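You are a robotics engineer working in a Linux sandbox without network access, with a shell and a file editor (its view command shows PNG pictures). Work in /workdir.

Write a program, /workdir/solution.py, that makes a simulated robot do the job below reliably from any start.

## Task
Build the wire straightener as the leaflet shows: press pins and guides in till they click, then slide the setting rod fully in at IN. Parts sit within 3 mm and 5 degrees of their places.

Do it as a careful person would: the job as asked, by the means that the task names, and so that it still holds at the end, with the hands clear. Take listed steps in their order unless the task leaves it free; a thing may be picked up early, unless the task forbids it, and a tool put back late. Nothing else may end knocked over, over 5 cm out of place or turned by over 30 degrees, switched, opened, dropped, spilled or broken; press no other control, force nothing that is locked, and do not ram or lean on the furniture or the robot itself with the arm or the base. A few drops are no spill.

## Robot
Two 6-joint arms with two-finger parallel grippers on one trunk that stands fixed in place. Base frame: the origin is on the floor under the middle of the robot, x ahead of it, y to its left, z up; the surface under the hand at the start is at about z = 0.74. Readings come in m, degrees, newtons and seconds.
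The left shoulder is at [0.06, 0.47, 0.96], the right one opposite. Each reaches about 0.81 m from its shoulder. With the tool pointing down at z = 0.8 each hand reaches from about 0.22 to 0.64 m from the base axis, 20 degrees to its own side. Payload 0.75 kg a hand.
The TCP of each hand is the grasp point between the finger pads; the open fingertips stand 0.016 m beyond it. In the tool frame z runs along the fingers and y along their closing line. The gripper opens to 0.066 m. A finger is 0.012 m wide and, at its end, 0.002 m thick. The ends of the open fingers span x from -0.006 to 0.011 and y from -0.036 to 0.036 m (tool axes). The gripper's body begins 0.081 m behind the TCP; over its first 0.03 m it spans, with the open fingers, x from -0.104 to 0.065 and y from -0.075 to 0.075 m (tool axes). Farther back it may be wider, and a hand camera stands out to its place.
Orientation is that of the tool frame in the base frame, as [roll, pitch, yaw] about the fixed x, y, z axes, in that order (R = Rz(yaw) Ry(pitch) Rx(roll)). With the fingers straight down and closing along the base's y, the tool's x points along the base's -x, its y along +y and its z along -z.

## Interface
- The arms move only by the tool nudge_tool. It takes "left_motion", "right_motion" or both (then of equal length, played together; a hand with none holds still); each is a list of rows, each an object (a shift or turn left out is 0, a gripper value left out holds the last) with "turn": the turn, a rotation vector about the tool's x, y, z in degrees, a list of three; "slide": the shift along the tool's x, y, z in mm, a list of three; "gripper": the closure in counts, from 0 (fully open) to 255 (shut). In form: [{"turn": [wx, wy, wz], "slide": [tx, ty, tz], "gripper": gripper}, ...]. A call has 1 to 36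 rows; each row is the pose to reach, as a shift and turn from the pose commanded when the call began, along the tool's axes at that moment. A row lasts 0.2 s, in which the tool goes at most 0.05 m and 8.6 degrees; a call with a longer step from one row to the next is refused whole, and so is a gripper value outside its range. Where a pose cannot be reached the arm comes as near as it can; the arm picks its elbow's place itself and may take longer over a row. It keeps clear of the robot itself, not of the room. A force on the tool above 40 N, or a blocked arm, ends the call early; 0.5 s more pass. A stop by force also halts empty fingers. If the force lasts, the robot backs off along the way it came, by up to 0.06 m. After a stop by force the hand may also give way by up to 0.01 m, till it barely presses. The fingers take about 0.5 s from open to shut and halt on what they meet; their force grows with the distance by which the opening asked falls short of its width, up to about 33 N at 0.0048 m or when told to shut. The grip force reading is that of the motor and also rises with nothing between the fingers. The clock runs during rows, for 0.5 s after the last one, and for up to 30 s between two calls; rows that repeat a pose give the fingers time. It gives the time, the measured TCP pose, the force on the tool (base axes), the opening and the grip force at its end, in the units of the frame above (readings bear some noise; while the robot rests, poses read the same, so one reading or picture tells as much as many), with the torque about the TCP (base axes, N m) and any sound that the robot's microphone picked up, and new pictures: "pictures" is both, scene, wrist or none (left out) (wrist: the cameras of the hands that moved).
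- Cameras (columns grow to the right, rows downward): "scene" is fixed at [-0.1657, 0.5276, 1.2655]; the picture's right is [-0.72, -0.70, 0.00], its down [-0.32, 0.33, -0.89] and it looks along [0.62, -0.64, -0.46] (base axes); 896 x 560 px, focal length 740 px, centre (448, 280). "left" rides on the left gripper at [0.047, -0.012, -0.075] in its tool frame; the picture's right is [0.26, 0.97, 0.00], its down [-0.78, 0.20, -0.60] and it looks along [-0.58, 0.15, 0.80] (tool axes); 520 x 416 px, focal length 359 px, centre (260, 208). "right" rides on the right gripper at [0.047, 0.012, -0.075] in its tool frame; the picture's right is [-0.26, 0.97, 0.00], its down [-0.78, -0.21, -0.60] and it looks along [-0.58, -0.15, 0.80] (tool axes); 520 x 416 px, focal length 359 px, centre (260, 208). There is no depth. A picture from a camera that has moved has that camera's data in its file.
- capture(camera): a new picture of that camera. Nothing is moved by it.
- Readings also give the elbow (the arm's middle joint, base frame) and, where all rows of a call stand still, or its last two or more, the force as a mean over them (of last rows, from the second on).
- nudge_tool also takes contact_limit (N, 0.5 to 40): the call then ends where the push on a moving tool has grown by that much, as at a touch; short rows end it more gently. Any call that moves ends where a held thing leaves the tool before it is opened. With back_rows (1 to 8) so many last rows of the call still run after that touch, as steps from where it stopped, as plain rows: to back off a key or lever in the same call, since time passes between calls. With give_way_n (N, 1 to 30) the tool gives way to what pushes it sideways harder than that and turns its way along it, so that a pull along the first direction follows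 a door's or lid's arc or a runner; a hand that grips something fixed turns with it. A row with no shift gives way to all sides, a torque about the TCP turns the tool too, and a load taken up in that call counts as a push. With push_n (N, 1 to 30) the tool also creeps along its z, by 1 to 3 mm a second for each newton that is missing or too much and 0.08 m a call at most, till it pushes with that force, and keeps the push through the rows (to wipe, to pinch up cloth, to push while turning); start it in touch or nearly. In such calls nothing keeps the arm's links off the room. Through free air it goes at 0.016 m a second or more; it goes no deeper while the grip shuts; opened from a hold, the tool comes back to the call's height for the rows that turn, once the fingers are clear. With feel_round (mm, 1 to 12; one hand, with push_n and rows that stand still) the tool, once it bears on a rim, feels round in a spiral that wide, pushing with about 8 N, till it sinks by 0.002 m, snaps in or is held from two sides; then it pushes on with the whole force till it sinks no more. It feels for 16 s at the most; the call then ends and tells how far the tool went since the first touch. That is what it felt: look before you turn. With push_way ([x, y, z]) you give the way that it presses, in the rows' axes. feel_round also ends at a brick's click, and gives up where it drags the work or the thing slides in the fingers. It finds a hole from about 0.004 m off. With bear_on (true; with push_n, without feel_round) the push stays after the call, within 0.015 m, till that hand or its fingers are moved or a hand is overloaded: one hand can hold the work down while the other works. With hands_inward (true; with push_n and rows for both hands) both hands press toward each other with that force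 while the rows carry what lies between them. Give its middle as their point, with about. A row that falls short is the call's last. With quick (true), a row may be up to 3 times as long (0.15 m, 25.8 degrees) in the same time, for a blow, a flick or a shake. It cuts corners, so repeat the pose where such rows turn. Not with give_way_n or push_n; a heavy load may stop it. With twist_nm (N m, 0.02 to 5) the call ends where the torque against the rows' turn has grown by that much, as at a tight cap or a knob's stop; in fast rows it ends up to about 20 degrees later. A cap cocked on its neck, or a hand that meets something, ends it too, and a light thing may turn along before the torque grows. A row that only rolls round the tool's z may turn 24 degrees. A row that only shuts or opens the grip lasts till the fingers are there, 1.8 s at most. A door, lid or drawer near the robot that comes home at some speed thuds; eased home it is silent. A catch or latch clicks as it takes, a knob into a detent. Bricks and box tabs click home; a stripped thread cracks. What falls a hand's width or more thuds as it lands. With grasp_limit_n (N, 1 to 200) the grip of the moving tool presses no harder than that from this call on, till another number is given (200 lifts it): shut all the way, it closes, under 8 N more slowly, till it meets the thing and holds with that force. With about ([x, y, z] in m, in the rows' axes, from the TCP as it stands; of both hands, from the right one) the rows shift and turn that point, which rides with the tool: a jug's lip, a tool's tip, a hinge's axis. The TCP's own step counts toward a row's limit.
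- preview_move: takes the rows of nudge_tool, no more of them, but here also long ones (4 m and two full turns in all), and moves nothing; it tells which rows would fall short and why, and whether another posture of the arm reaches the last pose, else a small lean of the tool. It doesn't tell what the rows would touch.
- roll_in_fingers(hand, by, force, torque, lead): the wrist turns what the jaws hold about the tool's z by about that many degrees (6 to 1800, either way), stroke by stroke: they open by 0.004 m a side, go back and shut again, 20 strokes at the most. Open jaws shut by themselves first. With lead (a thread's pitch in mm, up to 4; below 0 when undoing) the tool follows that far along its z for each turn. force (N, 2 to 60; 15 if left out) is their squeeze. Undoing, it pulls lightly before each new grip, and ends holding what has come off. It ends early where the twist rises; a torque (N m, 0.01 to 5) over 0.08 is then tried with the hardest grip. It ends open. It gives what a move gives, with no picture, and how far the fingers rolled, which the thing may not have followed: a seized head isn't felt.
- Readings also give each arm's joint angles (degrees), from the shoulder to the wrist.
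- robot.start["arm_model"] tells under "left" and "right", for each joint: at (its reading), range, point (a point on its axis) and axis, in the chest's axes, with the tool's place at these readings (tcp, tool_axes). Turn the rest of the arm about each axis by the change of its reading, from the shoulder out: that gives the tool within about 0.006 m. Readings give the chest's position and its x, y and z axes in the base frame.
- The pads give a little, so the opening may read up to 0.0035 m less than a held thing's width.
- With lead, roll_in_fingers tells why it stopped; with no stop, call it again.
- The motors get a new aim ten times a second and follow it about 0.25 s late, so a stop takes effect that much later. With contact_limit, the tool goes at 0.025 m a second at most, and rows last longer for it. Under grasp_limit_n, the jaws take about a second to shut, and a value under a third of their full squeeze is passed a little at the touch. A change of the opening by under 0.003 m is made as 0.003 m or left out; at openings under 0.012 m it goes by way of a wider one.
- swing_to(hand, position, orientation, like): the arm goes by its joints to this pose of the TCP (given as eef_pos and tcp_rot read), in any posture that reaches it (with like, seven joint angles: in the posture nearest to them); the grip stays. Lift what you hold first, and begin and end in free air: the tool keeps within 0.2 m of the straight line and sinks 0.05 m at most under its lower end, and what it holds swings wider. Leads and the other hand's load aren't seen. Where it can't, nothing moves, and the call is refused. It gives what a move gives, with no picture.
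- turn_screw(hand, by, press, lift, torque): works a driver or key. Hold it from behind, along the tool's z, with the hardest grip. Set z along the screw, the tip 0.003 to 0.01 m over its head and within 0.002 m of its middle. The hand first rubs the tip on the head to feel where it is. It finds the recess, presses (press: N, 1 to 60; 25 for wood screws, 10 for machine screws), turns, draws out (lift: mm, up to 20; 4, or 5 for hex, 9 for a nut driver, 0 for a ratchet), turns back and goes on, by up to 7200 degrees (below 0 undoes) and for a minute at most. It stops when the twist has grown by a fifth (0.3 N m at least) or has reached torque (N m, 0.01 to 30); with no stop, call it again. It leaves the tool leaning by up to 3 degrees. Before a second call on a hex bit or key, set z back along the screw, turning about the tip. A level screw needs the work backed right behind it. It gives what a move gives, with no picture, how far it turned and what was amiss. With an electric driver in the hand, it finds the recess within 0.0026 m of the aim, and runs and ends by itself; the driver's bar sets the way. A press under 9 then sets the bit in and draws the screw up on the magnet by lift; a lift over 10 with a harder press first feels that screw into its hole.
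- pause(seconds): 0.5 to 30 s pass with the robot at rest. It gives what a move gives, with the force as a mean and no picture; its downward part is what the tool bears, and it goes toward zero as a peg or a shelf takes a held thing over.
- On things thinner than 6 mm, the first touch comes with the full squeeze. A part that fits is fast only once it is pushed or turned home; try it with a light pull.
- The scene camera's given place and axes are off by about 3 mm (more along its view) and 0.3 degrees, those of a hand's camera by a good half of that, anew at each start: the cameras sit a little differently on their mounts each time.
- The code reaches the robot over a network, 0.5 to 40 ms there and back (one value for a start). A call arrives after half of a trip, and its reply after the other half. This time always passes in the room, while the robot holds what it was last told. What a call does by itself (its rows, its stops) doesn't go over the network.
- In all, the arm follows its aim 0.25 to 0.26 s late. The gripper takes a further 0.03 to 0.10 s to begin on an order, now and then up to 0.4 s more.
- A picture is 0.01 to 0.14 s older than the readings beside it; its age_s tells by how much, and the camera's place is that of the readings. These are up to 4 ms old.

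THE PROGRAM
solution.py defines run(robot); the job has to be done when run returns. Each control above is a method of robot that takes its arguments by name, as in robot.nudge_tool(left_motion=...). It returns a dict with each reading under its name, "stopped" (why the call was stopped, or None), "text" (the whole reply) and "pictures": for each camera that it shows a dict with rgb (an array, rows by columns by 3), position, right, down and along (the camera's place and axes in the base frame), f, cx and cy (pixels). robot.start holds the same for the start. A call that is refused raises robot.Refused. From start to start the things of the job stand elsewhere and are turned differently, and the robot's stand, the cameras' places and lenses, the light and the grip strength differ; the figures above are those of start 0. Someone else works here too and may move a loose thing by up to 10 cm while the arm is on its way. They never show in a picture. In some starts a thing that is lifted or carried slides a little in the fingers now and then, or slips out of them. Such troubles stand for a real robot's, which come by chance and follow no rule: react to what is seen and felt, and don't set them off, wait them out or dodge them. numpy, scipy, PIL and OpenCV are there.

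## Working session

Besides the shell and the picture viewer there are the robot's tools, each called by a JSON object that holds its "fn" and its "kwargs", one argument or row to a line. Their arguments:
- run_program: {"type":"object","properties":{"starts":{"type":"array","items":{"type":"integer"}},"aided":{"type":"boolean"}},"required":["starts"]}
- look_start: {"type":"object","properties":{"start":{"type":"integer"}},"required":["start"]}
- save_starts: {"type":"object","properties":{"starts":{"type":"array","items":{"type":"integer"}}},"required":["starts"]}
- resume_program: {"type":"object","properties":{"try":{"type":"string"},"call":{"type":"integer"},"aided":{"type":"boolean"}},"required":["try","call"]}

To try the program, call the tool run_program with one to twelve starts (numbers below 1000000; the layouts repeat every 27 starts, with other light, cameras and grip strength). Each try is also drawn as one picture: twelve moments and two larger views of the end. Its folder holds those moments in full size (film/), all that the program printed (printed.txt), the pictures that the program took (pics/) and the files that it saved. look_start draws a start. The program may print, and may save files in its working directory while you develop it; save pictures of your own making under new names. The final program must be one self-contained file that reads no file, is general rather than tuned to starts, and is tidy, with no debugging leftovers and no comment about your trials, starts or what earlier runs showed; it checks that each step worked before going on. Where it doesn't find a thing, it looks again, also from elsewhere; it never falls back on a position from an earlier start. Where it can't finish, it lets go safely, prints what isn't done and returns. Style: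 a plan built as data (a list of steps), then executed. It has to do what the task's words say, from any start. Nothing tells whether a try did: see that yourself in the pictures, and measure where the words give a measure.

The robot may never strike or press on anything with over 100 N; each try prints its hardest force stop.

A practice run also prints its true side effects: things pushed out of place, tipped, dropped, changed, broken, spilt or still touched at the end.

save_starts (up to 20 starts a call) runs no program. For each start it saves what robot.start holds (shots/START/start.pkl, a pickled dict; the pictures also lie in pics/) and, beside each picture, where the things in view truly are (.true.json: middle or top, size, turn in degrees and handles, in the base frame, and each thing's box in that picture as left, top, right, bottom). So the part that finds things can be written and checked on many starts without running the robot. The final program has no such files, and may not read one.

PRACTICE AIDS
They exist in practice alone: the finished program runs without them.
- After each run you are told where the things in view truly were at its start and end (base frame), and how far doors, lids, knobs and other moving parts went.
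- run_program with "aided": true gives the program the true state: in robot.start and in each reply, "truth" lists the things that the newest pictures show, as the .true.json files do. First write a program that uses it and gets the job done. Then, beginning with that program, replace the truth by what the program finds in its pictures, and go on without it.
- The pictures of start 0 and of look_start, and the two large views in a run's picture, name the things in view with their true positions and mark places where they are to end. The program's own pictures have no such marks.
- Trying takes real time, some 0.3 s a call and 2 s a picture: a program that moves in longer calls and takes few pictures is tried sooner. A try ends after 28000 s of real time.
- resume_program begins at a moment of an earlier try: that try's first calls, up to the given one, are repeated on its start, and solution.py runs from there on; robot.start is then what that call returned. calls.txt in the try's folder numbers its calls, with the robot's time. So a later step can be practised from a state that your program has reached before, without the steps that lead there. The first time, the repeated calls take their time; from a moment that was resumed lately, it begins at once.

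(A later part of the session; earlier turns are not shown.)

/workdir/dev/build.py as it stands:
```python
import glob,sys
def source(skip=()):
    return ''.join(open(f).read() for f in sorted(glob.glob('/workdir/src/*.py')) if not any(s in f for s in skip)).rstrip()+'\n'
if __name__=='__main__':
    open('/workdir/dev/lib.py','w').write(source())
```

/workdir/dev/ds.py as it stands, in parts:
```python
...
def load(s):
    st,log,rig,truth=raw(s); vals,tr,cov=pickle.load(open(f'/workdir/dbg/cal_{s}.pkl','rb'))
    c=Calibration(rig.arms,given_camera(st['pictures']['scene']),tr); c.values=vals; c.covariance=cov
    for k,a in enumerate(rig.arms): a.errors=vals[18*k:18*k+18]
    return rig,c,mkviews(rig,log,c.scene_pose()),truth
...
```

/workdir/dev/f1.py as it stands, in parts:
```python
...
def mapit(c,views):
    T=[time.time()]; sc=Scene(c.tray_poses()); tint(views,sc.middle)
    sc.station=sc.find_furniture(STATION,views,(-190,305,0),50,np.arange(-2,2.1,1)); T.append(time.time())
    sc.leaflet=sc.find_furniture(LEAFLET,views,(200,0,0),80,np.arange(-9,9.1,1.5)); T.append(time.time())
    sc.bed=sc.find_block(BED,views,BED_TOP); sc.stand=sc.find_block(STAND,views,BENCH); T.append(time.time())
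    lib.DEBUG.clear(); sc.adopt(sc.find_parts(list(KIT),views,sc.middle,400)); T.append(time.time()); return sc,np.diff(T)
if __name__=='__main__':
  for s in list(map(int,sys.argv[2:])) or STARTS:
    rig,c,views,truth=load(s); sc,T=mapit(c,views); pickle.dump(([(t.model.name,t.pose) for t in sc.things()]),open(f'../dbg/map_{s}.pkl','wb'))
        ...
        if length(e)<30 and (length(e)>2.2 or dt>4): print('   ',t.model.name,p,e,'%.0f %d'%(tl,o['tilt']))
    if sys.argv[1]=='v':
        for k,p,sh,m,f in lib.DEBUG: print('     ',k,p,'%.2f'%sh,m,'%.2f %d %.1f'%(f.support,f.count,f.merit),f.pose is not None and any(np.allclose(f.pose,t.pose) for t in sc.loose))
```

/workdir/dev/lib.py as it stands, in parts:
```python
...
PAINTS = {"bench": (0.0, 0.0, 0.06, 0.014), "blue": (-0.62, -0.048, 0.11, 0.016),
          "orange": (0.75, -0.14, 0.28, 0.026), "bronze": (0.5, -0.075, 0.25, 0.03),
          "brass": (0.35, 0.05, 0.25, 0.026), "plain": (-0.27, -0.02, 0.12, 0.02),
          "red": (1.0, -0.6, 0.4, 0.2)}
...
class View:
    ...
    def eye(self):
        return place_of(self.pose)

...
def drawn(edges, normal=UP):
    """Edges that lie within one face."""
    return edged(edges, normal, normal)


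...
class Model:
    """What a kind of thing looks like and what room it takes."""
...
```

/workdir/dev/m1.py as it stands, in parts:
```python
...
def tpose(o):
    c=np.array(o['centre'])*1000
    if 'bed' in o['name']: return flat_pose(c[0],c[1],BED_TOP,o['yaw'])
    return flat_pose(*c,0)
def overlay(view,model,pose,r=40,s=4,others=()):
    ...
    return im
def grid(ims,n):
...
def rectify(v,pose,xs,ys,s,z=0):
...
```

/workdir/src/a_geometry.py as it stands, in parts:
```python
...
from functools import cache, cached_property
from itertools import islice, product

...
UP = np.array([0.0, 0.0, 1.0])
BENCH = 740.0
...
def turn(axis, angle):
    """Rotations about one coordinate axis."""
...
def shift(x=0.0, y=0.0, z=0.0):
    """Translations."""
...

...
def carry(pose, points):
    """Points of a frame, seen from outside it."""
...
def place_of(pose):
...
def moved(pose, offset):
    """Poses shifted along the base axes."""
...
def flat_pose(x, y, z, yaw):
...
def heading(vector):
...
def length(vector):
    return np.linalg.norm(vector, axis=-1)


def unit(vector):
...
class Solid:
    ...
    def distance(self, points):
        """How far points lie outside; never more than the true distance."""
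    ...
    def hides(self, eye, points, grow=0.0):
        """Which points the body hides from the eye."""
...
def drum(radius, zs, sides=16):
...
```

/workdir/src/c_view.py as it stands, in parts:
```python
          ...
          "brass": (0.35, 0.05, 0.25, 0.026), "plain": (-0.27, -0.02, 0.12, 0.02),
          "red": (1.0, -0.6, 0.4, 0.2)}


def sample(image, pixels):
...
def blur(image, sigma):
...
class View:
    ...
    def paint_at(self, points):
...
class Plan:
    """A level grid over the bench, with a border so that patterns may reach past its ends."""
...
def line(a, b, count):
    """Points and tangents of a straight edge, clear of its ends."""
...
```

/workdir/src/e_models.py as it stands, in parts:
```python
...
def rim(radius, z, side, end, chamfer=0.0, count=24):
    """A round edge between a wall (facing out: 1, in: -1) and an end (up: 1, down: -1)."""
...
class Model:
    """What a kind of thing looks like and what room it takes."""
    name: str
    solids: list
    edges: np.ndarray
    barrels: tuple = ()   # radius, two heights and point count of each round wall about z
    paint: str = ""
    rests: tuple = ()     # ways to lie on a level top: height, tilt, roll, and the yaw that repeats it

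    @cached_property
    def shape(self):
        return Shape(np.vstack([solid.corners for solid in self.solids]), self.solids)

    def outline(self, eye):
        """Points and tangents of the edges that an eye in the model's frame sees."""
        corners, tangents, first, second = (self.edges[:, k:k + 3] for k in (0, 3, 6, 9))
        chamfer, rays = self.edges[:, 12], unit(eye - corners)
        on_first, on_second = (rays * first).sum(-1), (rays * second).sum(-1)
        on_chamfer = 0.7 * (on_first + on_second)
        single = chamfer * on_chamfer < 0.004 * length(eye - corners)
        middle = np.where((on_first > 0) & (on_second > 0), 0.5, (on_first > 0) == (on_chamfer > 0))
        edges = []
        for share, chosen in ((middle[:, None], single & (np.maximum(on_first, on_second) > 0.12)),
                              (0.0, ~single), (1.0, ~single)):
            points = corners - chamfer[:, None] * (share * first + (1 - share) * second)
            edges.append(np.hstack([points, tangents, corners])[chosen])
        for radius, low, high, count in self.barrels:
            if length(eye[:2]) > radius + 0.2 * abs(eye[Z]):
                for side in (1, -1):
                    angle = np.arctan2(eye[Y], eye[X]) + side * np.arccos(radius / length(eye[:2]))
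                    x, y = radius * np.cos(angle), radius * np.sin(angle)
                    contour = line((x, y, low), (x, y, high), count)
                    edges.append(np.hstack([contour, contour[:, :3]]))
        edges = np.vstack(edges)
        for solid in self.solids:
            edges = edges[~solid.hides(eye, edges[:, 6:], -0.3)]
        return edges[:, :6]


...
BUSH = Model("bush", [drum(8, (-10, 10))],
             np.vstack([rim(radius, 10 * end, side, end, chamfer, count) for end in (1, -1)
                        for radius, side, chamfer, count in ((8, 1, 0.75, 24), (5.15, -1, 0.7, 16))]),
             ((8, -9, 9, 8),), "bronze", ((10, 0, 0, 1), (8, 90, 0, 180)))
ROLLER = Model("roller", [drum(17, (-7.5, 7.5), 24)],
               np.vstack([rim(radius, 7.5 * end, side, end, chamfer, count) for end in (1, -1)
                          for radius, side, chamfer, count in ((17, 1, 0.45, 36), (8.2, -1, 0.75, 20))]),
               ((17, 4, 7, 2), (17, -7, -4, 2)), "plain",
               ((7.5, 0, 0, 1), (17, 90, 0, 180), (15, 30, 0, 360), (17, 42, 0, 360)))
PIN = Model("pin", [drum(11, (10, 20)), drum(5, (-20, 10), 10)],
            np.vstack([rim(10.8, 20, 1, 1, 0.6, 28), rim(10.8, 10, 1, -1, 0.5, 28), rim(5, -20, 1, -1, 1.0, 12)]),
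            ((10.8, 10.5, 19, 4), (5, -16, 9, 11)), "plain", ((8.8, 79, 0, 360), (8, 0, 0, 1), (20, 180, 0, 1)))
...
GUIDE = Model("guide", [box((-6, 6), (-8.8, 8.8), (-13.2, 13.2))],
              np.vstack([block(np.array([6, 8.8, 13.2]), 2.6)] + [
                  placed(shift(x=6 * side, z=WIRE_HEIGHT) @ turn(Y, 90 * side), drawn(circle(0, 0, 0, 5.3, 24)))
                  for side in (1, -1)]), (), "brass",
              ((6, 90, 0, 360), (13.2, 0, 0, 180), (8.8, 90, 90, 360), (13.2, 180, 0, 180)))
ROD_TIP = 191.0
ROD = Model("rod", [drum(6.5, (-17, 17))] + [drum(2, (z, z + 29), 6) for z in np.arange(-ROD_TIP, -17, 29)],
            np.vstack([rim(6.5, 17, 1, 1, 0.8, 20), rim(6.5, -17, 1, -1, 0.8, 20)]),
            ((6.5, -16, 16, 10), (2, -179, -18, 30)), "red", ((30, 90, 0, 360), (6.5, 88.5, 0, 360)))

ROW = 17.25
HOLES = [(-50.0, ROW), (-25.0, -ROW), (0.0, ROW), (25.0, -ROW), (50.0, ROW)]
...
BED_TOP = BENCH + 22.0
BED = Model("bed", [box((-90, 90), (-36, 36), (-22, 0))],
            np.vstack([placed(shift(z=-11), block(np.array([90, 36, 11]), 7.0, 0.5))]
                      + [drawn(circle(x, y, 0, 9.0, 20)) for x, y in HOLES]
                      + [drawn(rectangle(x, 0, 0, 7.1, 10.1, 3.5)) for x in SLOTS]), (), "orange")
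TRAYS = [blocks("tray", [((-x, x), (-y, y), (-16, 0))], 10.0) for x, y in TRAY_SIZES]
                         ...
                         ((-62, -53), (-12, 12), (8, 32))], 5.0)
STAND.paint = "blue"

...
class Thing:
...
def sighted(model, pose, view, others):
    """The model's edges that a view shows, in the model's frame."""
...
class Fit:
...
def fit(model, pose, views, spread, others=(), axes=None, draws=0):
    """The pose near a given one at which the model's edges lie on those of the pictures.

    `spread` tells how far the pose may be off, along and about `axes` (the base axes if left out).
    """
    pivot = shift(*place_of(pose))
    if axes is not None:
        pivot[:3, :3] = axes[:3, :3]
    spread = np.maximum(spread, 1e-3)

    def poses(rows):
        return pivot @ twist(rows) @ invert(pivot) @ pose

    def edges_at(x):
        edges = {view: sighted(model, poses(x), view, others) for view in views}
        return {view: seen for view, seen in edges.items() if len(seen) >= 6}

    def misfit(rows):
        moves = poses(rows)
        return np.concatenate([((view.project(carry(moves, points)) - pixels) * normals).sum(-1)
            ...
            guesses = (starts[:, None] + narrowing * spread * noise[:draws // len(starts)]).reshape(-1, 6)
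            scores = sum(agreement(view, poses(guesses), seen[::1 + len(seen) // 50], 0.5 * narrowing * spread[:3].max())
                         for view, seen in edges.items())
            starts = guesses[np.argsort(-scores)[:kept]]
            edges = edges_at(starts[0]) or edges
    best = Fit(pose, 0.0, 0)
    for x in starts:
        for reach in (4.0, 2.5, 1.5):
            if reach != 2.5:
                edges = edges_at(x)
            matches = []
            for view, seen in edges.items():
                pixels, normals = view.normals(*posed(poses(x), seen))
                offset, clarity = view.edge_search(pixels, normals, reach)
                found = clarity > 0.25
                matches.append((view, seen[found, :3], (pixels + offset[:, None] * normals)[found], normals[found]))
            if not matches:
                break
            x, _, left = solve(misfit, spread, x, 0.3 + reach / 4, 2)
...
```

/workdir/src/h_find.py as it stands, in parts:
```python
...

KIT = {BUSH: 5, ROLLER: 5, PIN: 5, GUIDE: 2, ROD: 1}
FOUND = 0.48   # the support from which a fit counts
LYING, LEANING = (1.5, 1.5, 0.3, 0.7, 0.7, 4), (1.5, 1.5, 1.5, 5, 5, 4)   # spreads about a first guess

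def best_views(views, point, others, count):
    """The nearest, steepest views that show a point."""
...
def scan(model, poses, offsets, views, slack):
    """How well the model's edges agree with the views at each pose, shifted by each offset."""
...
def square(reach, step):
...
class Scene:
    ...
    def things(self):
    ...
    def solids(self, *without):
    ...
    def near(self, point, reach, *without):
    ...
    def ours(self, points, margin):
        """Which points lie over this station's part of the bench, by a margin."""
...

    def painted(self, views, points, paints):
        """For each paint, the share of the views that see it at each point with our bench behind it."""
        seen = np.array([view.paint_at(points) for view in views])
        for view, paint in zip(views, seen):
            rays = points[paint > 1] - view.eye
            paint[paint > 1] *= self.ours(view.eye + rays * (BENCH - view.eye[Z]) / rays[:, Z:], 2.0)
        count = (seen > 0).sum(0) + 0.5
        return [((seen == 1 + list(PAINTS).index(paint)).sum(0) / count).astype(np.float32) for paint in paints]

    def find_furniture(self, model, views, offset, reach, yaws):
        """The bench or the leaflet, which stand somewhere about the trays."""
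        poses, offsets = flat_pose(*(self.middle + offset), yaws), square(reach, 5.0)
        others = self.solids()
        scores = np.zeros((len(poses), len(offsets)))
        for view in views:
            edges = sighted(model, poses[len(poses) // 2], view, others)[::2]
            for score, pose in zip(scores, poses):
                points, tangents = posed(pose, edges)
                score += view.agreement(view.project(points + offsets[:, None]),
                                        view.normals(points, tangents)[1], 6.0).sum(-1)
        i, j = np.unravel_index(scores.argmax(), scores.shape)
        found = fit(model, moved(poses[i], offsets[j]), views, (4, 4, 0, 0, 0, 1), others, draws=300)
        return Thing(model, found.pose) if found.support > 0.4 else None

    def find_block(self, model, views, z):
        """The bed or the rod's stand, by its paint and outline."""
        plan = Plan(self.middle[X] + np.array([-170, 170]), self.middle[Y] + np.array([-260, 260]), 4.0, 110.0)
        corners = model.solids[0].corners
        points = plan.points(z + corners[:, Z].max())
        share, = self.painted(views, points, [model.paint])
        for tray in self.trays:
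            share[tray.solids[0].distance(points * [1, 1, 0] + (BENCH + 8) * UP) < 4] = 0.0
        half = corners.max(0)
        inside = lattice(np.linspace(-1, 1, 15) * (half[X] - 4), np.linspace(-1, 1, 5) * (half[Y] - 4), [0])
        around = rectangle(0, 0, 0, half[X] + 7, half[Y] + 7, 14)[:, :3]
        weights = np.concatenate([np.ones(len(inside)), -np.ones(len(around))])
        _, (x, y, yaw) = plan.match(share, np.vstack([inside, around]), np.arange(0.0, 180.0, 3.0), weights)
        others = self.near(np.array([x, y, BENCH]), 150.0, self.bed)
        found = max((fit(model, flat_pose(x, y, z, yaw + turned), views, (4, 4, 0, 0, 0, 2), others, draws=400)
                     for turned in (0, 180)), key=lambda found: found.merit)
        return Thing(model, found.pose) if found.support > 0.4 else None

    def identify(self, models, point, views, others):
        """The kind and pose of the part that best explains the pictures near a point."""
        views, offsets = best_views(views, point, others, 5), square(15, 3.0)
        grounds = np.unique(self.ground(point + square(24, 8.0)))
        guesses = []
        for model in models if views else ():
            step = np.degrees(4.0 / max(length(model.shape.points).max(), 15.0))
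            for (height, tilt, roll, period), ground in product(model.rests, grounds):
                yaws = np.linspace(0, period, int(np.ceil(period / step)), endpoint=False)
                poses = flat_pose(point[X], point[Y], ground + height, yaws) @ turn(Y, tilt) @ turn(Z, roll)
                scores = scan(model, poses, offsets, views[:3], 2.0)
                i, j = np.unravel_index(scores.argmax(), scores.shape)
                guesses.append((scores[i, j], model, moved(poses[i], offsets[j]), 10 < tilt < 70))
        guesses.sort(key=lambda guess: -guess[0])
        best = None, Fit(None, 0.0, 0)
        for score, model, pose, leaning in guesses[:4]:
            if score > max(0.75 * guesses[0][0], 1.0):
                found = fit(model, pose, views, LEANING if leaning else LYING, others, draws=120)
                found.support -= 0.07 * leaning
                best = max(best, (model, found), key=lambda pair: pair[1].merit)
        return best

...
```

View /workdir/dbg/a.png

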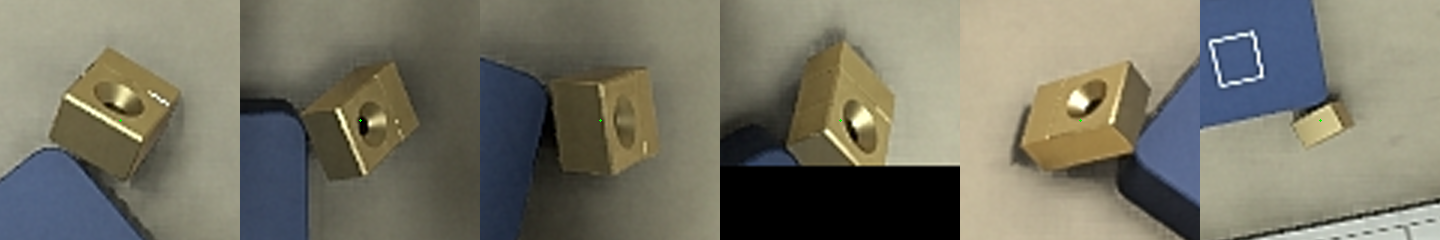

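```bash
cd /workdir; export OMP_NUM_THREADS=1 OPENBLAS_NUM_THREADS=1
python3 - <<'E'
p='src/h_find.py'; s=open(p).read()
a=s.index('    def identify(')
s=s[:a]+'''    def identify(self, model, point, views, leaning):
        """The pose of a part near a point that best explains the pictures."""
        others = self.near(point, 70.0)
        views, offsets = best_views(views, point, others, 5), square(15, 3.0)
        step = np.degrees(4.0 / max(length(model.shape.points).max(), 15.0))
        guesses = []
        for (height, tilt, roll, period), ground in product(
                model.leanings if leaning else model.rests, np.unique(self.ground(point + square(24, 8.0)))):
            if views:
                yaws = np.linspace(0, period, int(np.ceil(period / step)), endpoint=False)
                poses = flat_pose(point[X], point[Y], ground + height, yaws) @ turn(Y, tilt) @ turn(Z, roll)
                scores = scan(model, poses, offsets, views[:3], 2.0)
                i, j = np.unravel_index(scores.argmax(), scores.shape)
                guesses.append((scores[i, j], moved(poses[i], offsets[j])))
        guesses.sort(key=lambda guess: -guess[0])
        best = Fit(None, 0.0, 0)
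        for score, pose in guesses[:2 + 2 * leaning]:
            if score > max(0.8 * guesses[0][0], 1.0):
                found = fit(model, pose, views, LEANING if leaning else LYING, others, draws=120 + 200 * leaning)
                best = max(best, found, key=lambda found: found.merit)
        if best.count and self.painted(views, carry(best.pose, model.core), model.paint).mean() < 0.35:
            best.support = 0.0
        return best

    def find_parts(self, model, views, middle, reach):
        """Puts the missing parts of a kind that lie within reach of a point on the map."""
        plan = Plan(middle[X] + np.array([-1, 1]) * min(reach, 280), middle[Y] + np.array([-reach, reach]), 3.0, 0)
        points = plan.points(0.0)
        points[..., Z] = self.ground(points)
        top = max(height for height, *_ in model.rests)
        share = np.maximum(*(self.painted(views, points + height * UP, model.paint) for height in (6.0, top)))
        share = blur(share, 1.3) * self.ours(points, -5.0)

        def cover(thing):
            for solid in thing.solids:
                share[solid.distance(points * [1, 1, 0] + solid.centre[Z] * UP) < 7.0] = 0.0

        def adopt(found):
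            thing = Thing(model, found.pose)
            rivals = [solid for other in self.things() if other.model in KIT for solid in other.solids]
            if self.missing(model) > 0 and min([99] + [solid.distance(thing.place) for solid in rivals]) > 3.0:
                self.loose.append(thing)
                cover(thing)

        for thing in self.things():
            if thing.model in KIT:
                cover(thing)
        doubtful = []
        while self.missing(model) and share.max() > 0.3 and len(doubtful) < 16:
            point = points[np.unravel_index(share.argmax(), share.shape)]
            strong = share.max() > 0.75 and len(doubtful) < 6
            share[length(points - point) < 14.0] = 0.0
            found = self.identify(model, point + 10.0 * UP, views, False)
            if found.support < model.support + 0.15 and strong:
                leaning = self.identify(model, point + 10.0 * UP, views, True)
                found = leaning if leaning.support > found.support + 0.07 else found
            DEBUG.append((model.name,point,strong,model.name,found))
            if found.support > model.support + 0.08:
                adopt(found)
            else:
                doubtful.append(found)
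        for found in sorted(doubtful, key=lambda found: -found.merit):
            if found.support > model.support:
                adopt(found)

    def missing(self, model):
        return KIT[model] - sum(thing.model is model for thing in self.things())
DEBUG=[]
'''
s=s.replace("FOUND = 0.48   # the support from which a fit counts\n","")
s=s.replace("KIT = {BUSH: 5, ROLLER: 5, PIN: 5, GUIDE: 2, ROD: 1}","KIT = {ROD: 1, BUSH: 5, GUIDE: 2, ROLLER: 5, PIN: 5}")
s=s.replace("(1.5, 1.5, 1.5, 5, 5, 4)","(1.5, 1.5, 1.5, 7, 7, 5)")
a=s.index('    def painted('); b=s.index('    def find_furniture')
s=s[:a]+'''    def painted(self, views, points, paint):
        """The share of the views that see a paint at each point, with our bench behind it."""
        hits, count = np.zeros(points.shape[:-1], np.float32), 0.5
        for view in views:
            seen = view.paint_at(points)
            hit = seen == 1 + list(PAINTS).index(paint)
            if paint == "plain":
                rays = points[hit] - view.eye
                seen[hit] *= self.ours(view.eye + rays * (BENCH - view.eye[Z]) / rays[:, Z:], 2.0)
            hits += hit & (seen > 0)
            count += seen > 0
        return (hits / count).astype(np.float32)

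'''+s[b:]
s=s.replace("share, = self.painted(views, points, [model.paint])","share = self.painted(views, points, model.paint)")
s=s.replace('''        found = max((fit(model, flat_pose(x, y, z, yaw + turned), views,''','''        views = best_views(views, np.array([x, y, BED_TOP + 10]), others, 6)
        found = max((fit(model, flat_pose(x, y, z, yaw + turned), views,''')
open(p,'w').write(s)

p='src/e_models.py'; s=open(p).read()
s=s.replace('''repeats it

''','''repeats it
    support: float = 0.5  # from which a fit to it counts

''',1)
s=s.replace('''    def outline(self, eye):''','''    @cached_property
    def core(self):
        """Points just inside the material."""
        return (self.edges[:, :3] - 1.5 * (self.edges[:, 6:9] + self.edges[:, 9:12]))[::3]

    @cached_property
    def leanings(self):
        """Ways to lean on something, given like the rests."""
        tilts = {"pin": (35, 50, 65, 95, 110, 125, 145), "guide": range(22, 180, 22), "rod": (80, 96)}
        return [(-carry(turn(Y, tilt) @ turn(Z, roll), self.shape.points)[:, Z].min(), tilt, roll, 360)
                for tilt in tilts.get(self.name, (15, 30, 45, 60, 75))
                for roll in ((0, 45, 90, 135) if self.name == "guide" else (0,))]

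    def outline(self, eye):''')
s=s.replace('"bronze", ((10, 0, 0, 1), (8, 90, 0, 180)))','"bronze", ((10, 0, 0, 1), (8, 90, 0, 180)), 0.55)')
s=s.replace('''"plain",
               ((7.5, 0, 0, 1), (17, 90, 0, 180), (15, 30, 0, 360), (17, 42, 0, 360)))''','''"plain", ((7.5, 0, 0, 1), (17, 90, 0, 180)), 0.6)''')
s=s.replace('((30, 90, 0, 360), (6.5, 88.5, 0, 360)))','((30, 90, 0, 360), (6.5, 88.5, 0, 360)), 0.4)')
s=s.replace('''    def edges_at(x):
        edges = {view: sighted(model, poses(x), view, others) for view in views}
        return {view: seen for view, seen in edges.items() if len(seen) >= 6}
''','''    def edges_at(x):
        if not known or abs((x - known["at"]) * [1, 1, 1, 0.5, 0.5, 0.5]).max() > 1.5:
            edges = {view: sighted(model, poses(x), view, others) for view in views}
            known.update(at=x, edges={view: seen for view, seen in edges.items() if len(seen) >= 6})
        return known["edges"]
''')
s=s.replace('''    spread = np.maximum(spread, 1e-3)
''','''    spread = np.maximum(spread, 1e-3)
    known = {}
''')
s=s.replace('''            if reach != 2.5:
                edges = edges_at(x)
''','''            edges = edges_at(x)
''')
open(p,'w').write(s)
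p='src/a_geometry.py'; s=open(p).read()
s=s.replace("    return np.linalg.norm(vector, axis=-1)","    return np.sqrt(np.einsum(\"...i,...i\", vector, vector))")
open(p,'w').write(s)
s=open('dev/f1.py').read()
s=s.replace("lib.DEBUG.clear(); sc.adopt(sc.find_parts(list(KIT),views,sc.middle,400)); T.append(time.time()); return sc,np.diff(T)","lib.DEBUG.clear()\n    for m in KIT: sc.find_parts(m,views,sc.middle,400); T.append(time.time())\n    return sc,np.diff(T).round(1)")
s=s.replace("    if sys.argv[1]=='v':","    print('   ',' '.join('%s%.2f%s'%(k[:2],f.support,'' if f.pose is not None and any(np.allclose(f.pose,t.pose) for t in sc.loose) else 'x') for k,p,sh,m,f in lib.DEBUG))\n    if sys.argv[1]=='v':")
open('dev/f1.py','w').write(s)
E
cd dev; python3 build.py; (python3 f1.py q 0 1 4 7 8 > /tmp/a.txt & python3 f1.py q 10 16 20 25 > /tmp/b.txt; wait); cat /tmp/a.txt /tmp/b.txt
```

```text
0 [1.8 0.6 2.3 3.2 1.1 0.8 4.3 2.3] bed [ 0.59  1.37 -0.29] st [-193.86  305.43] lf [186.49  45.14] -0 stand [-79.5   -4.14] 24 missing [0, 0, 0, 0, 0]
    rod [403.06  -0.12 771.12] [-1.55  3.53  1.12] 91 90
    ro0.53 bu0.84 bu0.72 bu0.74 bu0.78 bu0.82 gu0.77 gu0.84 ro0.86 ro0.81 ro0.31x ro0.88 ro0.00x ro0.34x ro0.32x ro0.88 ro0.00x ro0.89 pi0.80 pi0.57x pi0.69 pi0.67 pi0.71 pi0.65
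1 [1.1 0.9 2.  1.  1.2 2.7 5.4 8.6] bed [-0.98 -2.54  0.54] st [-191.7   303.83] lf [200.19   0.37] 0 stand [-86.2   -0.35] 41 missing [0, 0, 0, 0, 0]
    rod [397.62 -43.43 769.94] [ 1.    3.91 -0.06] 90 90
    ro0.56 bu0.76 bu0.76 bu0.79 bu0.75 bu0.81 gu0.77 gu0.72 ro0.85 ro0.85 ro0.49x ro0.00x ro0.37x ro0.00x ro0.89 ro0.37x ro0.86 ro0.00x ro0.00x ro0.36x ro0.89 pi0.80 pi0.78 pi0.60 pi0.57 pi0.75 pi0.00x pi0.00x pi0.44x pi0.34x pi0.00x pi0.33x pi0.00x pi0.00x pi0.00x pi0.40x pi0.00x pi0.33x pi0.00x pi0.41x pi0.00x
4 [1.2 0.8 2.  1.6 1.3 0.8 2.9 1.9] bed [-1.6  -4.89  0.19] st [-191.5   304.06] lf [192.32  -7.21] 1 stand [-87.81  -8.3 ] 24 missing [0, 0, 0, 0, 0]
    ro0.58 bu0.76 bu0.81 bu0.00x bu0.66 bu0.75 bu0.00x bu0.00x bu0.81 gu0.83 gu0.80 ro0.83 ro0.85 ro0.00x ro0.85 ro0.00x ro0.88 ro0.37x ro0.84 pi0.78 pi0.78 pi0.74 pi0.63 pi0.64
7 [1.  0.5 1.9 1.1 0.9 0.8 5.4 1.6] bed [ 4.23 -3.92 -0.21] st [-175.96  293.27] lf [215.44 -11.25] -0 stand [-85.48   1.91] 33 missing [0, 0, 0, 0, 0]
    ro0.62 bu0.76 bu0.74 bu0.80 bu0.82 bu0.77 gu0.81 gu0.83 ro0.66 ro0.88 ro0.00x ro0.00x ro0.39x ro0.00x ro0.87 ro0.00x ro0.86 ro0.00x ro0.69 ro0.00x ro0.00x ro0.66 ro0.00x ro0.00x ro0.68x ro0.00x ro0.00x ro0.00x pi0.80 pi0.78 pi0.66 pi0.60 pi0.70
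8 [1.3 0.8 2.7 3.8 2.9 0.8 3.9 4. ] bed [-2.56  1.47  0.06] st [-191.19  304.25] lf [200.31   0.08] -0 stand [-87.47  -7.19] 57 missing [0, 1, 0, 0, 0]
    rod [344.09  -6.21 770.34] [0.75 3.67 0.34] 90 90
    ro0.54 bu0.74 bu0.72 bu0.69 bu0.81 bu0.00x bu0.68x bu0.00x bu0.00x bu0.00x bu0.00x bu0.00x bu0.00x bu0.00x bu0.00x bu0.00x bu0.00x bu0.73x bu0.00x bu0.74x bu0.00x bu0.00x bu0.00x bu0.00x gu0.78 gu0.66 ro0.83 ro0.83 ro0.34x ro0.85 ro0.32x ro0.31x ro0.00x ro0.69 ro0.33x ro0.00x ro0.88 pi0.56 pi0.46x pi0.00x pi0.73 pi0.00x pi0.70 pi0.73 pi0.00x pi0.00x pi0.62 pi0.00x pi0.00x pi0.00x pi0.00x pi0.00x pi0.32x pi0.00x pi0.45x pi0.00x pi0.00x
10 [1.4 0.6 2.3 3.9 1.4 1.5 5.7 2.2] bed [-3.21  3.27 -0.17] st [-199.59  320.98] lf [191.44  16.43] -0 stand [-100.21    7.53] 27 missing [0, 0, 1, 0, 0]
    rod [394.54  46.29 772.01] [-0.83  3.91  2.01] 91 90
    ro0.52 bu0.75 bu0.80 bu0.75 bu0.80 bu0.80 gu0.81 gu0.00x gu0.80x ro0.86 ro0.86 ro0.92x ro0.00x ro0.32x ro0.33x ro0.88 ro0.31x ro0.32x ro0.86 ro0.85 pi0.82 pi0.80 pi0.76 pi0.41x pi0.69 pi0.00x pi0.73
16 [0.9 0.6 2.2 1.1 0.9 1.3 3.3 2.1] bed [-0.74 -2.97 -0.04] st [-191.46  303.98] lf [180.87 -79.11] -1 stand [-87.66  -7.03] 25 missing [0, 0, 0, 0, 0]
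    ro0.60 bu0.74 bu0.81 bu0.72 bu0.83 bu0.00x bu0.00x bu0.85 gu0.76 gu0.80 ro0.81 ro0.00x ro0.00x ro0.84 ro0.78 ro0.84 ro0.33x ro0.00x ro0.89 pi0.74 pi0.66 pi0.75 pi0.71 pi0.00x pi0.63
20 [1.2 1.  2.9 1.7 1.8 0.8 1.2 1. ] bed [ 1.16 -1.67  0.13] st [-193.06  303.29] lf [200.46   0.19] 0 stand [-94.19  -7.3 ] 34 missing [0, 1, 0, 0, 0]
    rod [ 384.54 -154.39  768.68] [-0.79  3.77 -1.32] 89 90
    ro0.57 bu0.73 bu0.79 bu0.86 bu0.00x bu0.81 bu0.00x bu0.00x bu0.00x bu0.00x bu0.00x bu0.00x bu0.00x bu0.00x bu0.00x bu0.00x bu0.00x bu0.00x bu0.00x bu0.00x bu0.00x gu0.75 gu0.79 ro0.87 ro0.82 ro0.85 ro0.00x ro0.90 ro0.90 pi0.66 pi0.77 pi0.65 pi0.71 pi0.70
25 [0.8 0.5 1.8 1.4 1.9 2.8 5.4 1.1] bed [ 0.97  0.68 -0.44] st [-212.18  330.14] lf [180.17  26.78] 0 stand [-107.69   19.28] 37 missing [0, 0, 0, 0, 0]
    ro0.71 bu0.75 bu0.77 bu0.80 bu0.75 bu0.00x bu0.00x bu0.00x bu0.00x bu0.00x bu0.00x bu0.00x bu0.00x bu0.00x bu0.00x bu0.00x bu0.00x bu0.00x bu0.82 gu0.64 gu0.76 ro0.80 ro0.00x ro0.84 ro0.88 ro0.00x ro0.33x ro0.37x ro0.77 ro0.32x ro0.00x ro0.88 pi0.77 pi0.77 pi0.68 pi0.71 pi0.68
```

```bash
cd /workdir/dev; export OMP_NUM_THREADS=1 OPENBLAS_NUM_THREADS=1; cat > f3.py <<'E'
from f1 import *
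M={m.name:m for m in KIT}; ims=[]; dot=Model('',[],drawn(line((0,0,0),(0,0,.1),1)))
for s,kind in((8,'bush'),(20,'bush'),(10,'guide')):
    rig,c,views,truth=load(s); L=pickle.load(open(f'../dbg/map_{s}.pkl','rb')); bed=[P for n,P in L if n=='bed'][0]
    off=place_of(bed)-place_of(tpose([o for o in truth if 'bed' in o['name']][0]))
    ps=[np.array(o['centre'])*1000+off for o in truth if kind in o['name']]; ps=[p for p in ps if min(length(place_of(P)-p) for n,P in L if n==kind)>5] or [np.array([532.,-195,765])]
    print(s,ps); vs=best_views(views,ps[0],(),6); ims+=[overlay(v,dot,shift(*ps[0]),40,3) for v in vs]+[ims and ims[0]*0 or np.zeros((240,240,3),'u1') if not ims else ims[0]*0]*(6-len(vs))
rig,c,views,truth=load(7); P=[P for n,P in pickle.load(open(f'../dbg/map_7.pkl','rb')) if n=='rod'][0]
rows=[]
for v in best_views(views,place_of(P),(),3)+best_views(views,carry(P,np.array([[0,0,-180.]]))[0],(),3):
    F=shift(*place_of(P))@turn(Z,heading(P[:3,2])); n=unit(v.eye-place_of(P)); R=np.eye(4); R[:3,0]=P[:3,2]; R[:3,1]=unit(np.cross(n,P[:3,2])); R[:3,2]=np.cross(R[:3,0],R[:3,1]); R[:3,3]=place_of(P)
    im=rectify(v,R,(-210,30),(-9,9),6)[0].transpose(1,0,2).astype('u1').copy()
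    for x in(-191,-17,17): im[:20,(x+210)*6]=(0,255,0)
    rows.append(im)
cv2.imwrite('../dbg/a.png',np.vstack([grid(ims,6),np.vstack(rows)[...,::-1]]))
E
python3 f3.py
```

```text
8 [array([416.34, -20.88, 750.  ])]
20 [array([367.33,   6.84, 766.  ])]
10 [array([ 534.37, -203.62,  769.  ])]
```

View /workdir/dbg/a.png

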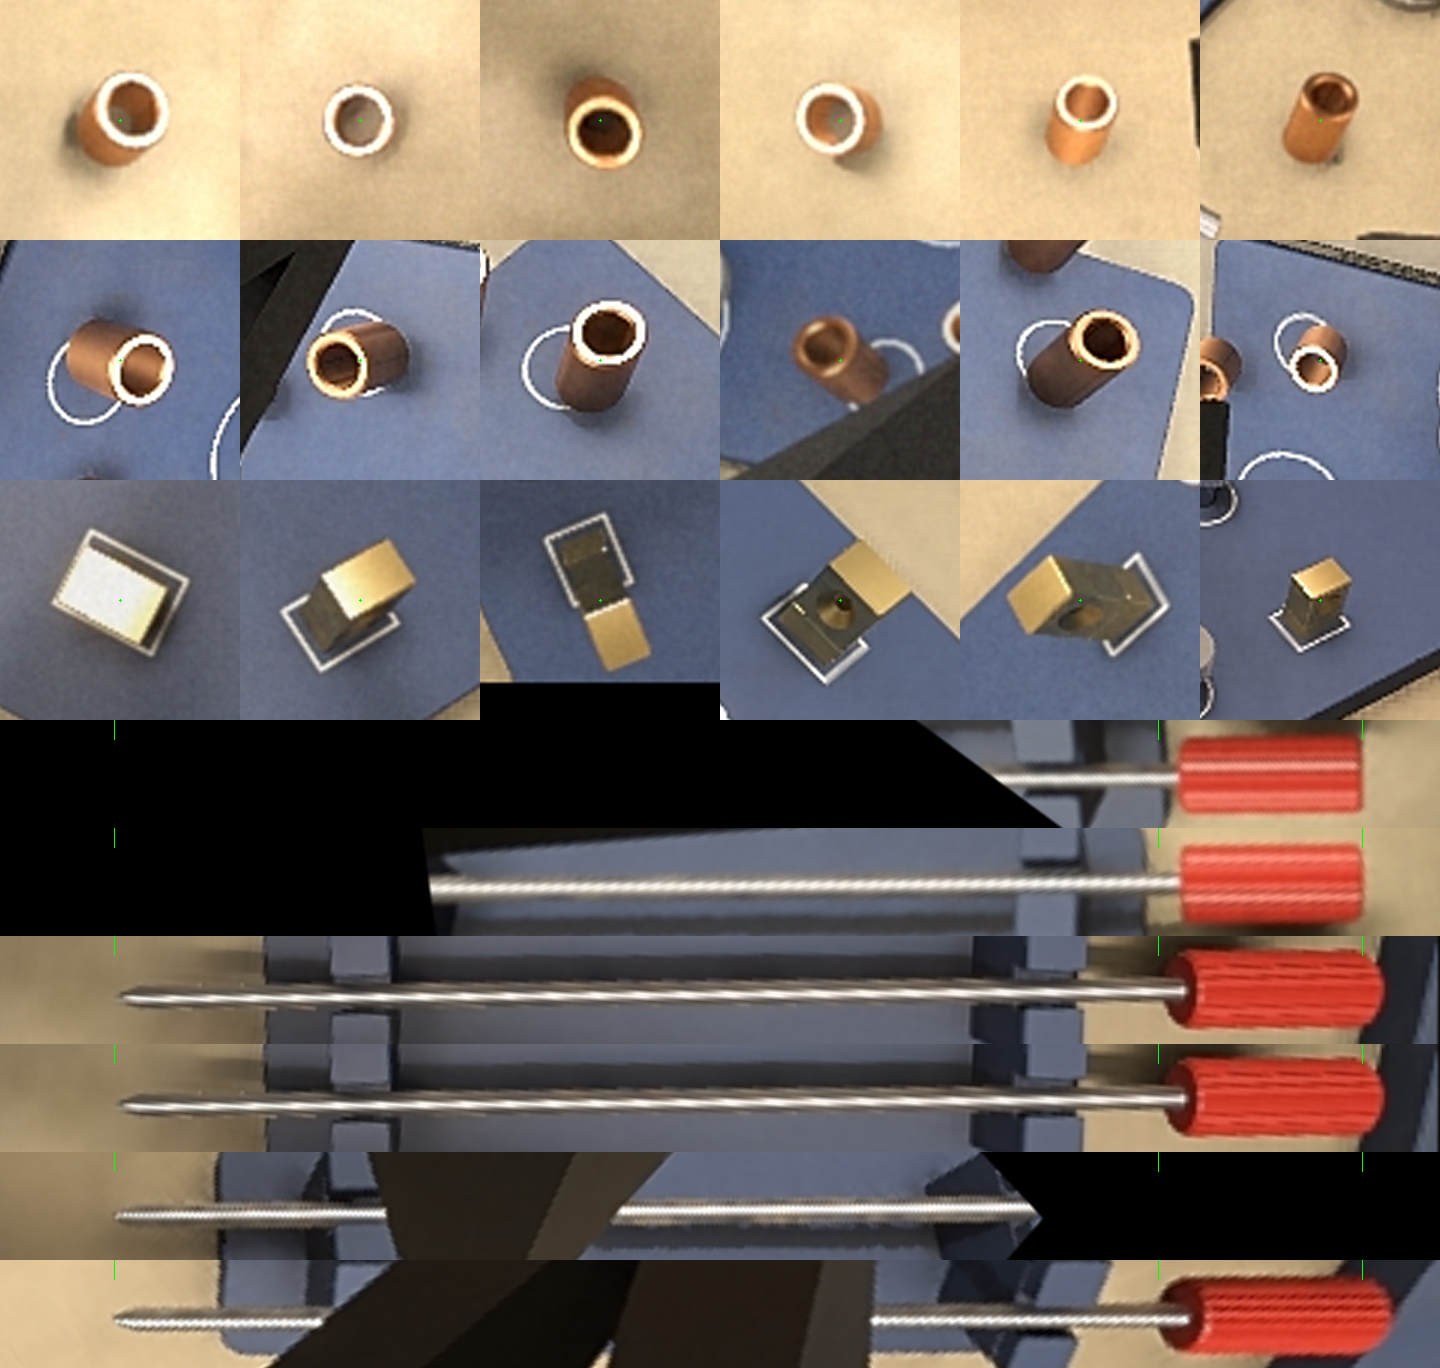

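```bash
cd /workdir; export OMP_NUM_THREADS=1 OPENBLAS_NUM_THREADS=1
python3 - <<'E'
p='src/h_find.py'; s=open(p).read()
a=s.index('    def painted('); b=s.index('    def find_furniture')
s=s[:a]+'''    def painted(self, views, points, model):
        """How much the pictures show a model's colours at each point; other foreign colours count a little."""
        worth = np.array([0] + [1.0 if paint in model.paints else 0.0 if paint in ("bench", "blue") else 0.3
                                for paint in PAINTS], np.float32)
        total, count = np.zeros(points.shape[:-1], np.float32), 0.5
        for view in views:
            seen = view.paint_at(points)
            hit = worth[seen] > 0
            rays = points[hit] - view.eye
            behind = view.eye + rays * (BENCH - view.eye[Z]) / rays[:, Z:]
            known = (seen[hit] == PAINT_NUMBERS["plain"]) & ~self.ours(behind, 2.0)
            if self.bed is not None and model is not BED:
                warm = np.isin(seen[hit], (PAINT_NUMBERS["orange"], PAINT_NUMBERS["bronze"]))
                known[warm] = self.bed.solids[0].hides(view.eye, behind[warm], 1.5)
            seen[hit] *= ~known
            total += worth[seen]
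            count += seen > 0
        return (total / count).astype(np.float32)

'''+s[b:]
s=s.replace("share = self.painted(views, points, model.paint)","share = self.painted(views, points, model)")
s=s.replace('''        if best.count and self.painted(views, carry(best.pose, model.core), model.paint).mean() < 0.35:
''','''        if best.count and not on_bed and self.painted(views, carry(best.pose, model.core), model).mean() < 0.3:
''').replace('''        best = Fit(None, 0.0, 0)
        for score, pose''','''        best, on_bed = Fit(None, 0.0, 0), self.bed.solids[0].distance(point) < 20.0
        for score, pose''')
s=s.replace('''        top = max(height for height, *_ in model.rests)
        share = np.maximum(*(self.painted(views, points + height * UP, model.paint) for height in (6.0, top)))
        share = blur(share, 1.3) * self.ours(points, -5.0)
''','''        share = np.max([self.painted(views, points + height * UP, model) for height in (6.0, 15.0, 26.0)], 0)
        share = blur(share, 1.3) * self.ours(points, -5.0)
        share = np.where(points[..., Z] == BED_TOP, 0.3 + 0.1 * share, share)
''')
s=s.replace("share.max() > 0.3 and len(doubtful) < 16","share.max() > 0.25 and len(doubtful) < 30")
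s=s.replace("if found.support > model.support + 0.08:","if found.support > model.support + 0.05:")
open(p,'w').write(s)
p='src/c_view.py'; s=open(p).read()
s=s.replace('''(1.0, -0.6, 0.4, 0.2)}
''','''(1.0, -0.6, 0.4, 0.2)}
PAINT_NUMBERS = {paint: number for number, paint in enumerate(PAINTS, 1)}
''')
open(p,'w').write(s)
p='src/e_models.py'; s=open(p).read()
s=s.replace('paint: str = ""','paints: tuple = ()').replace('"bronze", (','("bronze", "orange"), (').replace('"plain", (','("plain",), (').replace('(), "brass",','(), ("brass",),').replace('(), "orange")','(), ("orange", "bronze"))').replace('STAND.paint = "blue"','STAND.paints = ("blue",)')
a=s.index('ROD_TIP ='); b=s.index('ROW = 17.25')
s=s[:a]+'''ROD_TIP = 193.0
ROD = Model("rod", [drum(6.5, (-15, 15))] + [drum(2, zs, 6) for zs in pairwise(np.linspace(-ROD_TIP, -15, 9))],
            np.vstack([rim(6.4, 15, 1, 1, 0.8, 20), rim(6.4, -15, 1, -1, 0.8, 20)]),
            ((6.4, -14, 14, 10), (2, -186, -16, 30)), ("red",), ((30, 90, 0, 360), (6.5, 88.5, 0, 360)), 0.4)

'''+s[b:]
open(p,'w').write(s)
s=open('dev/f1.py').read().replace('-87.','-89.'); open('dev/f1.py','w').write(s)
E
sed -i 's/^from itertools import islice, product/from itertools import islice, pairwise, product/' src/a_geometry.py
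cd dev; python3 build.py; (python3 f1.py q 0 1 4 7 8 > /tmp/a.txt & python3 f1.py q 10 16 20 25 > /tmp/b.txt; wait); cat /tmp/a.txt /tmp/b.txt | sed 's/st \[.*\] \([0-9]* missing\)/\1/'
```

```text
0 [4.1 1.1 3.4 2.8 2.8 1.3 6.3 8.1] bed [ 0.59  1.37 -0.29] 44 missing [0, 0, 0, 0, 0]
    ro0.66 bu0.82 bu0.84 bu0.74 bu0.00x bu0.72 bu0.00x bu0.00x bu0.72x bu0.00x bu0.57x bu0.82x bu0.00x bu0.79x bu0.81x bu0.00x bu0.78 gu0.77 gu0.84 ro0.86 ro0.31x ro0.81 ro0.00x ro0.00x ro0.54x ro0.57x ro0.31x ro0.00x ro0.00x ro0.89 ro0.00x ro0.88 ro0.36x ro0.88 pi0.80 pi0.65 pi0.41x pi0.00x pi0.41x pi0.42x pi0.32x pi0.80 pi0.57 pi0.69
1 [ 1.2  0.8  2.8  2.9  1.8  3.9  8.2 11.3] bed [-0.89 -2.55  0.47] 39 missing [0, 0, 0, 0, 0]
    ro0.69 bu0.79 bu0.76 bu0.76 bu0.81 bu0.75 gu0.78 gu0.72 ro0.00x ro0.85 ro0.85 ro0.00x ro0.46x ro0.00x ro0.39x ro0.50x ro0.00x ro0.00x ro0.00x ro0.39x ro0.00x ro0.39x ro0.86 ro0.00x ro0.89 ro0.37x ro0.89 pi0.80 pi0.33x pi0.78 pi0.45x pi0.34x pi0.40x pi0.00x pi0.60 pi0.44x pi0.57 pi0.32x pi0.75
4 [1.4 0.9 2.6 2.2 1.7 1.1 6.8 6.6] bed [-1.6  -4.89  0.19] 55 missing [0, 0, 0, 2, 0]
    ro0.70 bu0.78 bu0.81 bu0.76 bu0.80 bu0.82 gu0.83 gu0.80 ro0.31x ro0.83 ro0.00x ro0.39x ro0.38x ro0.46x ro0.00x ro0.00x ro0.00x ro0.85 ro0.45x ro0.39x ro0.00x ro0.84 ro0.53x ro0.39x ro0.38x ro0.00x ro0.53x ro0.38x ro0.36x ro0.53x ro0.00x ro0.00x ro0.42x ro0.00x ro0.00x ro0.37x ro0.00x ro0.00x ro0.00x ro0.00x ro0.00x pi0.78 pi0.78 pi0.98 pi0.32x pi0.45x pi0.00x pi0.31x pi0.79 pi0.47x pi0.31x pi0.32x pi0.32x pi0.00x pi0.63
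7 [0.9 0.5 2.4 1.8 1.2 0.9 6.4 6.9] bed [ 4.23 -3.92 -0.21] 33 missing [0, 0, 0, 0, 0]
    ro0.73 bu0.74 bu0.77 bu0.76 bu0.80 bu0.82 gu0.81 gu0.83 ro0.00x ro0.48x ro0.00x ro0.66 ro0.00x ro0.87 ro0.50x ro0.30x ro0.00x ro0.00x ro0.00x ro0.69 ro0.88 ro0.00x ro0.86 pi0.80 pi0.83 pi0.78 pi0.31x pi0.41x pi0.00x pi0.32x pi0.81 pi0.00x pi0.60
8 [1.1 0.5 1.9 1.7 1.6 0.9 2.7 6.7] bed [-2.62  1.42  0.08] 33 missing [0, 0, 0, 0, 0]
    ro0.65 bu0.74 bu0.81 bu0.72 bu0.69 bu0.89 gu0.78 gu0.66 ro0.82 ro0.83 ro0.83 ro0.35x ro0.99 ro0.69 pi0.43x pi0.45x pi0.56 pi0.00x pi0.31x pi0.68 pi0.00x pi0.00x pi0.73 pi0.00x pi0.33x pi0.70 pi0.46x pi0.00x pi0.00x pi0.00x pi0.00x pi0.00x pi0.73
10 [2.2 0.8 2.6 4.1 1.7 1.3 7.8 8.2] bed [-3.21  3.27 -0.17] 35 missing [0, 0, 0, 0, 0]
    rod [393.35  44.05 777.02] [-2.02  1.67  7.02] 90 90
    ro0.47 bu0.81 bu0.75 bu0.80 bu0.79 bu0.80 gu0.80 gu0.74 ro0.00x ro0.89 ro0.48x ro0.31x ro0.98 ro0.32x ro0.43x ro0.35x ro0.00x ro0.00x ro0.00x ro0.86 ro0.30x ro0.00x ro0.88 ro0.86 pi0.81 pi0.00x pi0.76 pi0.00x pi0.33x pi0.32x pi0.80 pi0.35x pi0.77 pi0.41x pi0.69
16 [1.2 0.8 2.4 2.8 1.7 2.5 8.1 6.2] bed [-0.68 -2.94 -0.06] 57 missing [0, 0, 0, 1, 0]
    ro0.69 bu0.74 bu0.85 bu0.83 bu0.72 bu0.74x bu0.81 gu0.76 gu0.80 ro0.81 ro0.00x ro0.00x ro0.00x ro0.00x ro0.37x ro0.00x ro0.00x ro0.84 ro0.00x ro0.31x ro0.43x ro0.31x ro0.98 ro0.00x ro0.00x ro0.33x ro0.89 ro0.31x ro0.32x ro0.00x ro0.00x ro0.00x ro0.00x ro0.00x ro0.00x ro0.00x ro0.00x ro0.34x ro0.00x ro0.00x ro0.31x ro0.00x ro0.00x pi0.74 pi0.77 pi0.41x pi0.00x pi0.70 pi0.00x pi0.00x pi0.37x pi0.32x pi0.00x pi0.31x pi0.67 pi0.00x pi0.67
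20 [1.5 1.  2.9 1.9 1.5 1.3 6.  6.6] bed [ 1.16 -1.67  0.13] 31 missing [0, 0, 0, 0, 0]
    ro0.70 bu0.73 bu0.81 bu0.82 bu0.78 bu0.84 gu0.75 gu0.79 ro0.82 ro0.87 ro0.39x ro0.51x ro0.35x ro0.85 ro0.40x ro0.32x ro0.55x ro0.00x ro0.90 ro0.00x ro0.33x ro0.90 pi0.37x pi0.72 pi0.66 pi0.34x pi0.77 pi0.39x pi0.00x pi0.65 pi0.88
25 [1.3 0.6 1.9 2.3 1.2 2.4 7.1 6. ] bed [ 0.97  0.68 -0.44] 35 missing [0, 0, 0, 0, 0]
    ro0.77 bu0.77 bu0.75 bu0.80 bu0.80 bu0.75 gu0.64 gu0.76 ro0.80 ro0.00x ro0.00x ro0.88 ro0.31x ro0.84 ro0.34x ro0.34x ro0.73 ro0.32x ro0.00x ro0.00x ro0.50x ro0.33x ro0.34x ro0.00x ro0.50x ro0.88 pi0.77 pi0.77 pi0.35x pi0.69 pi0.35x pi0.55x pi0.72 pi0.30x pi0.68
```

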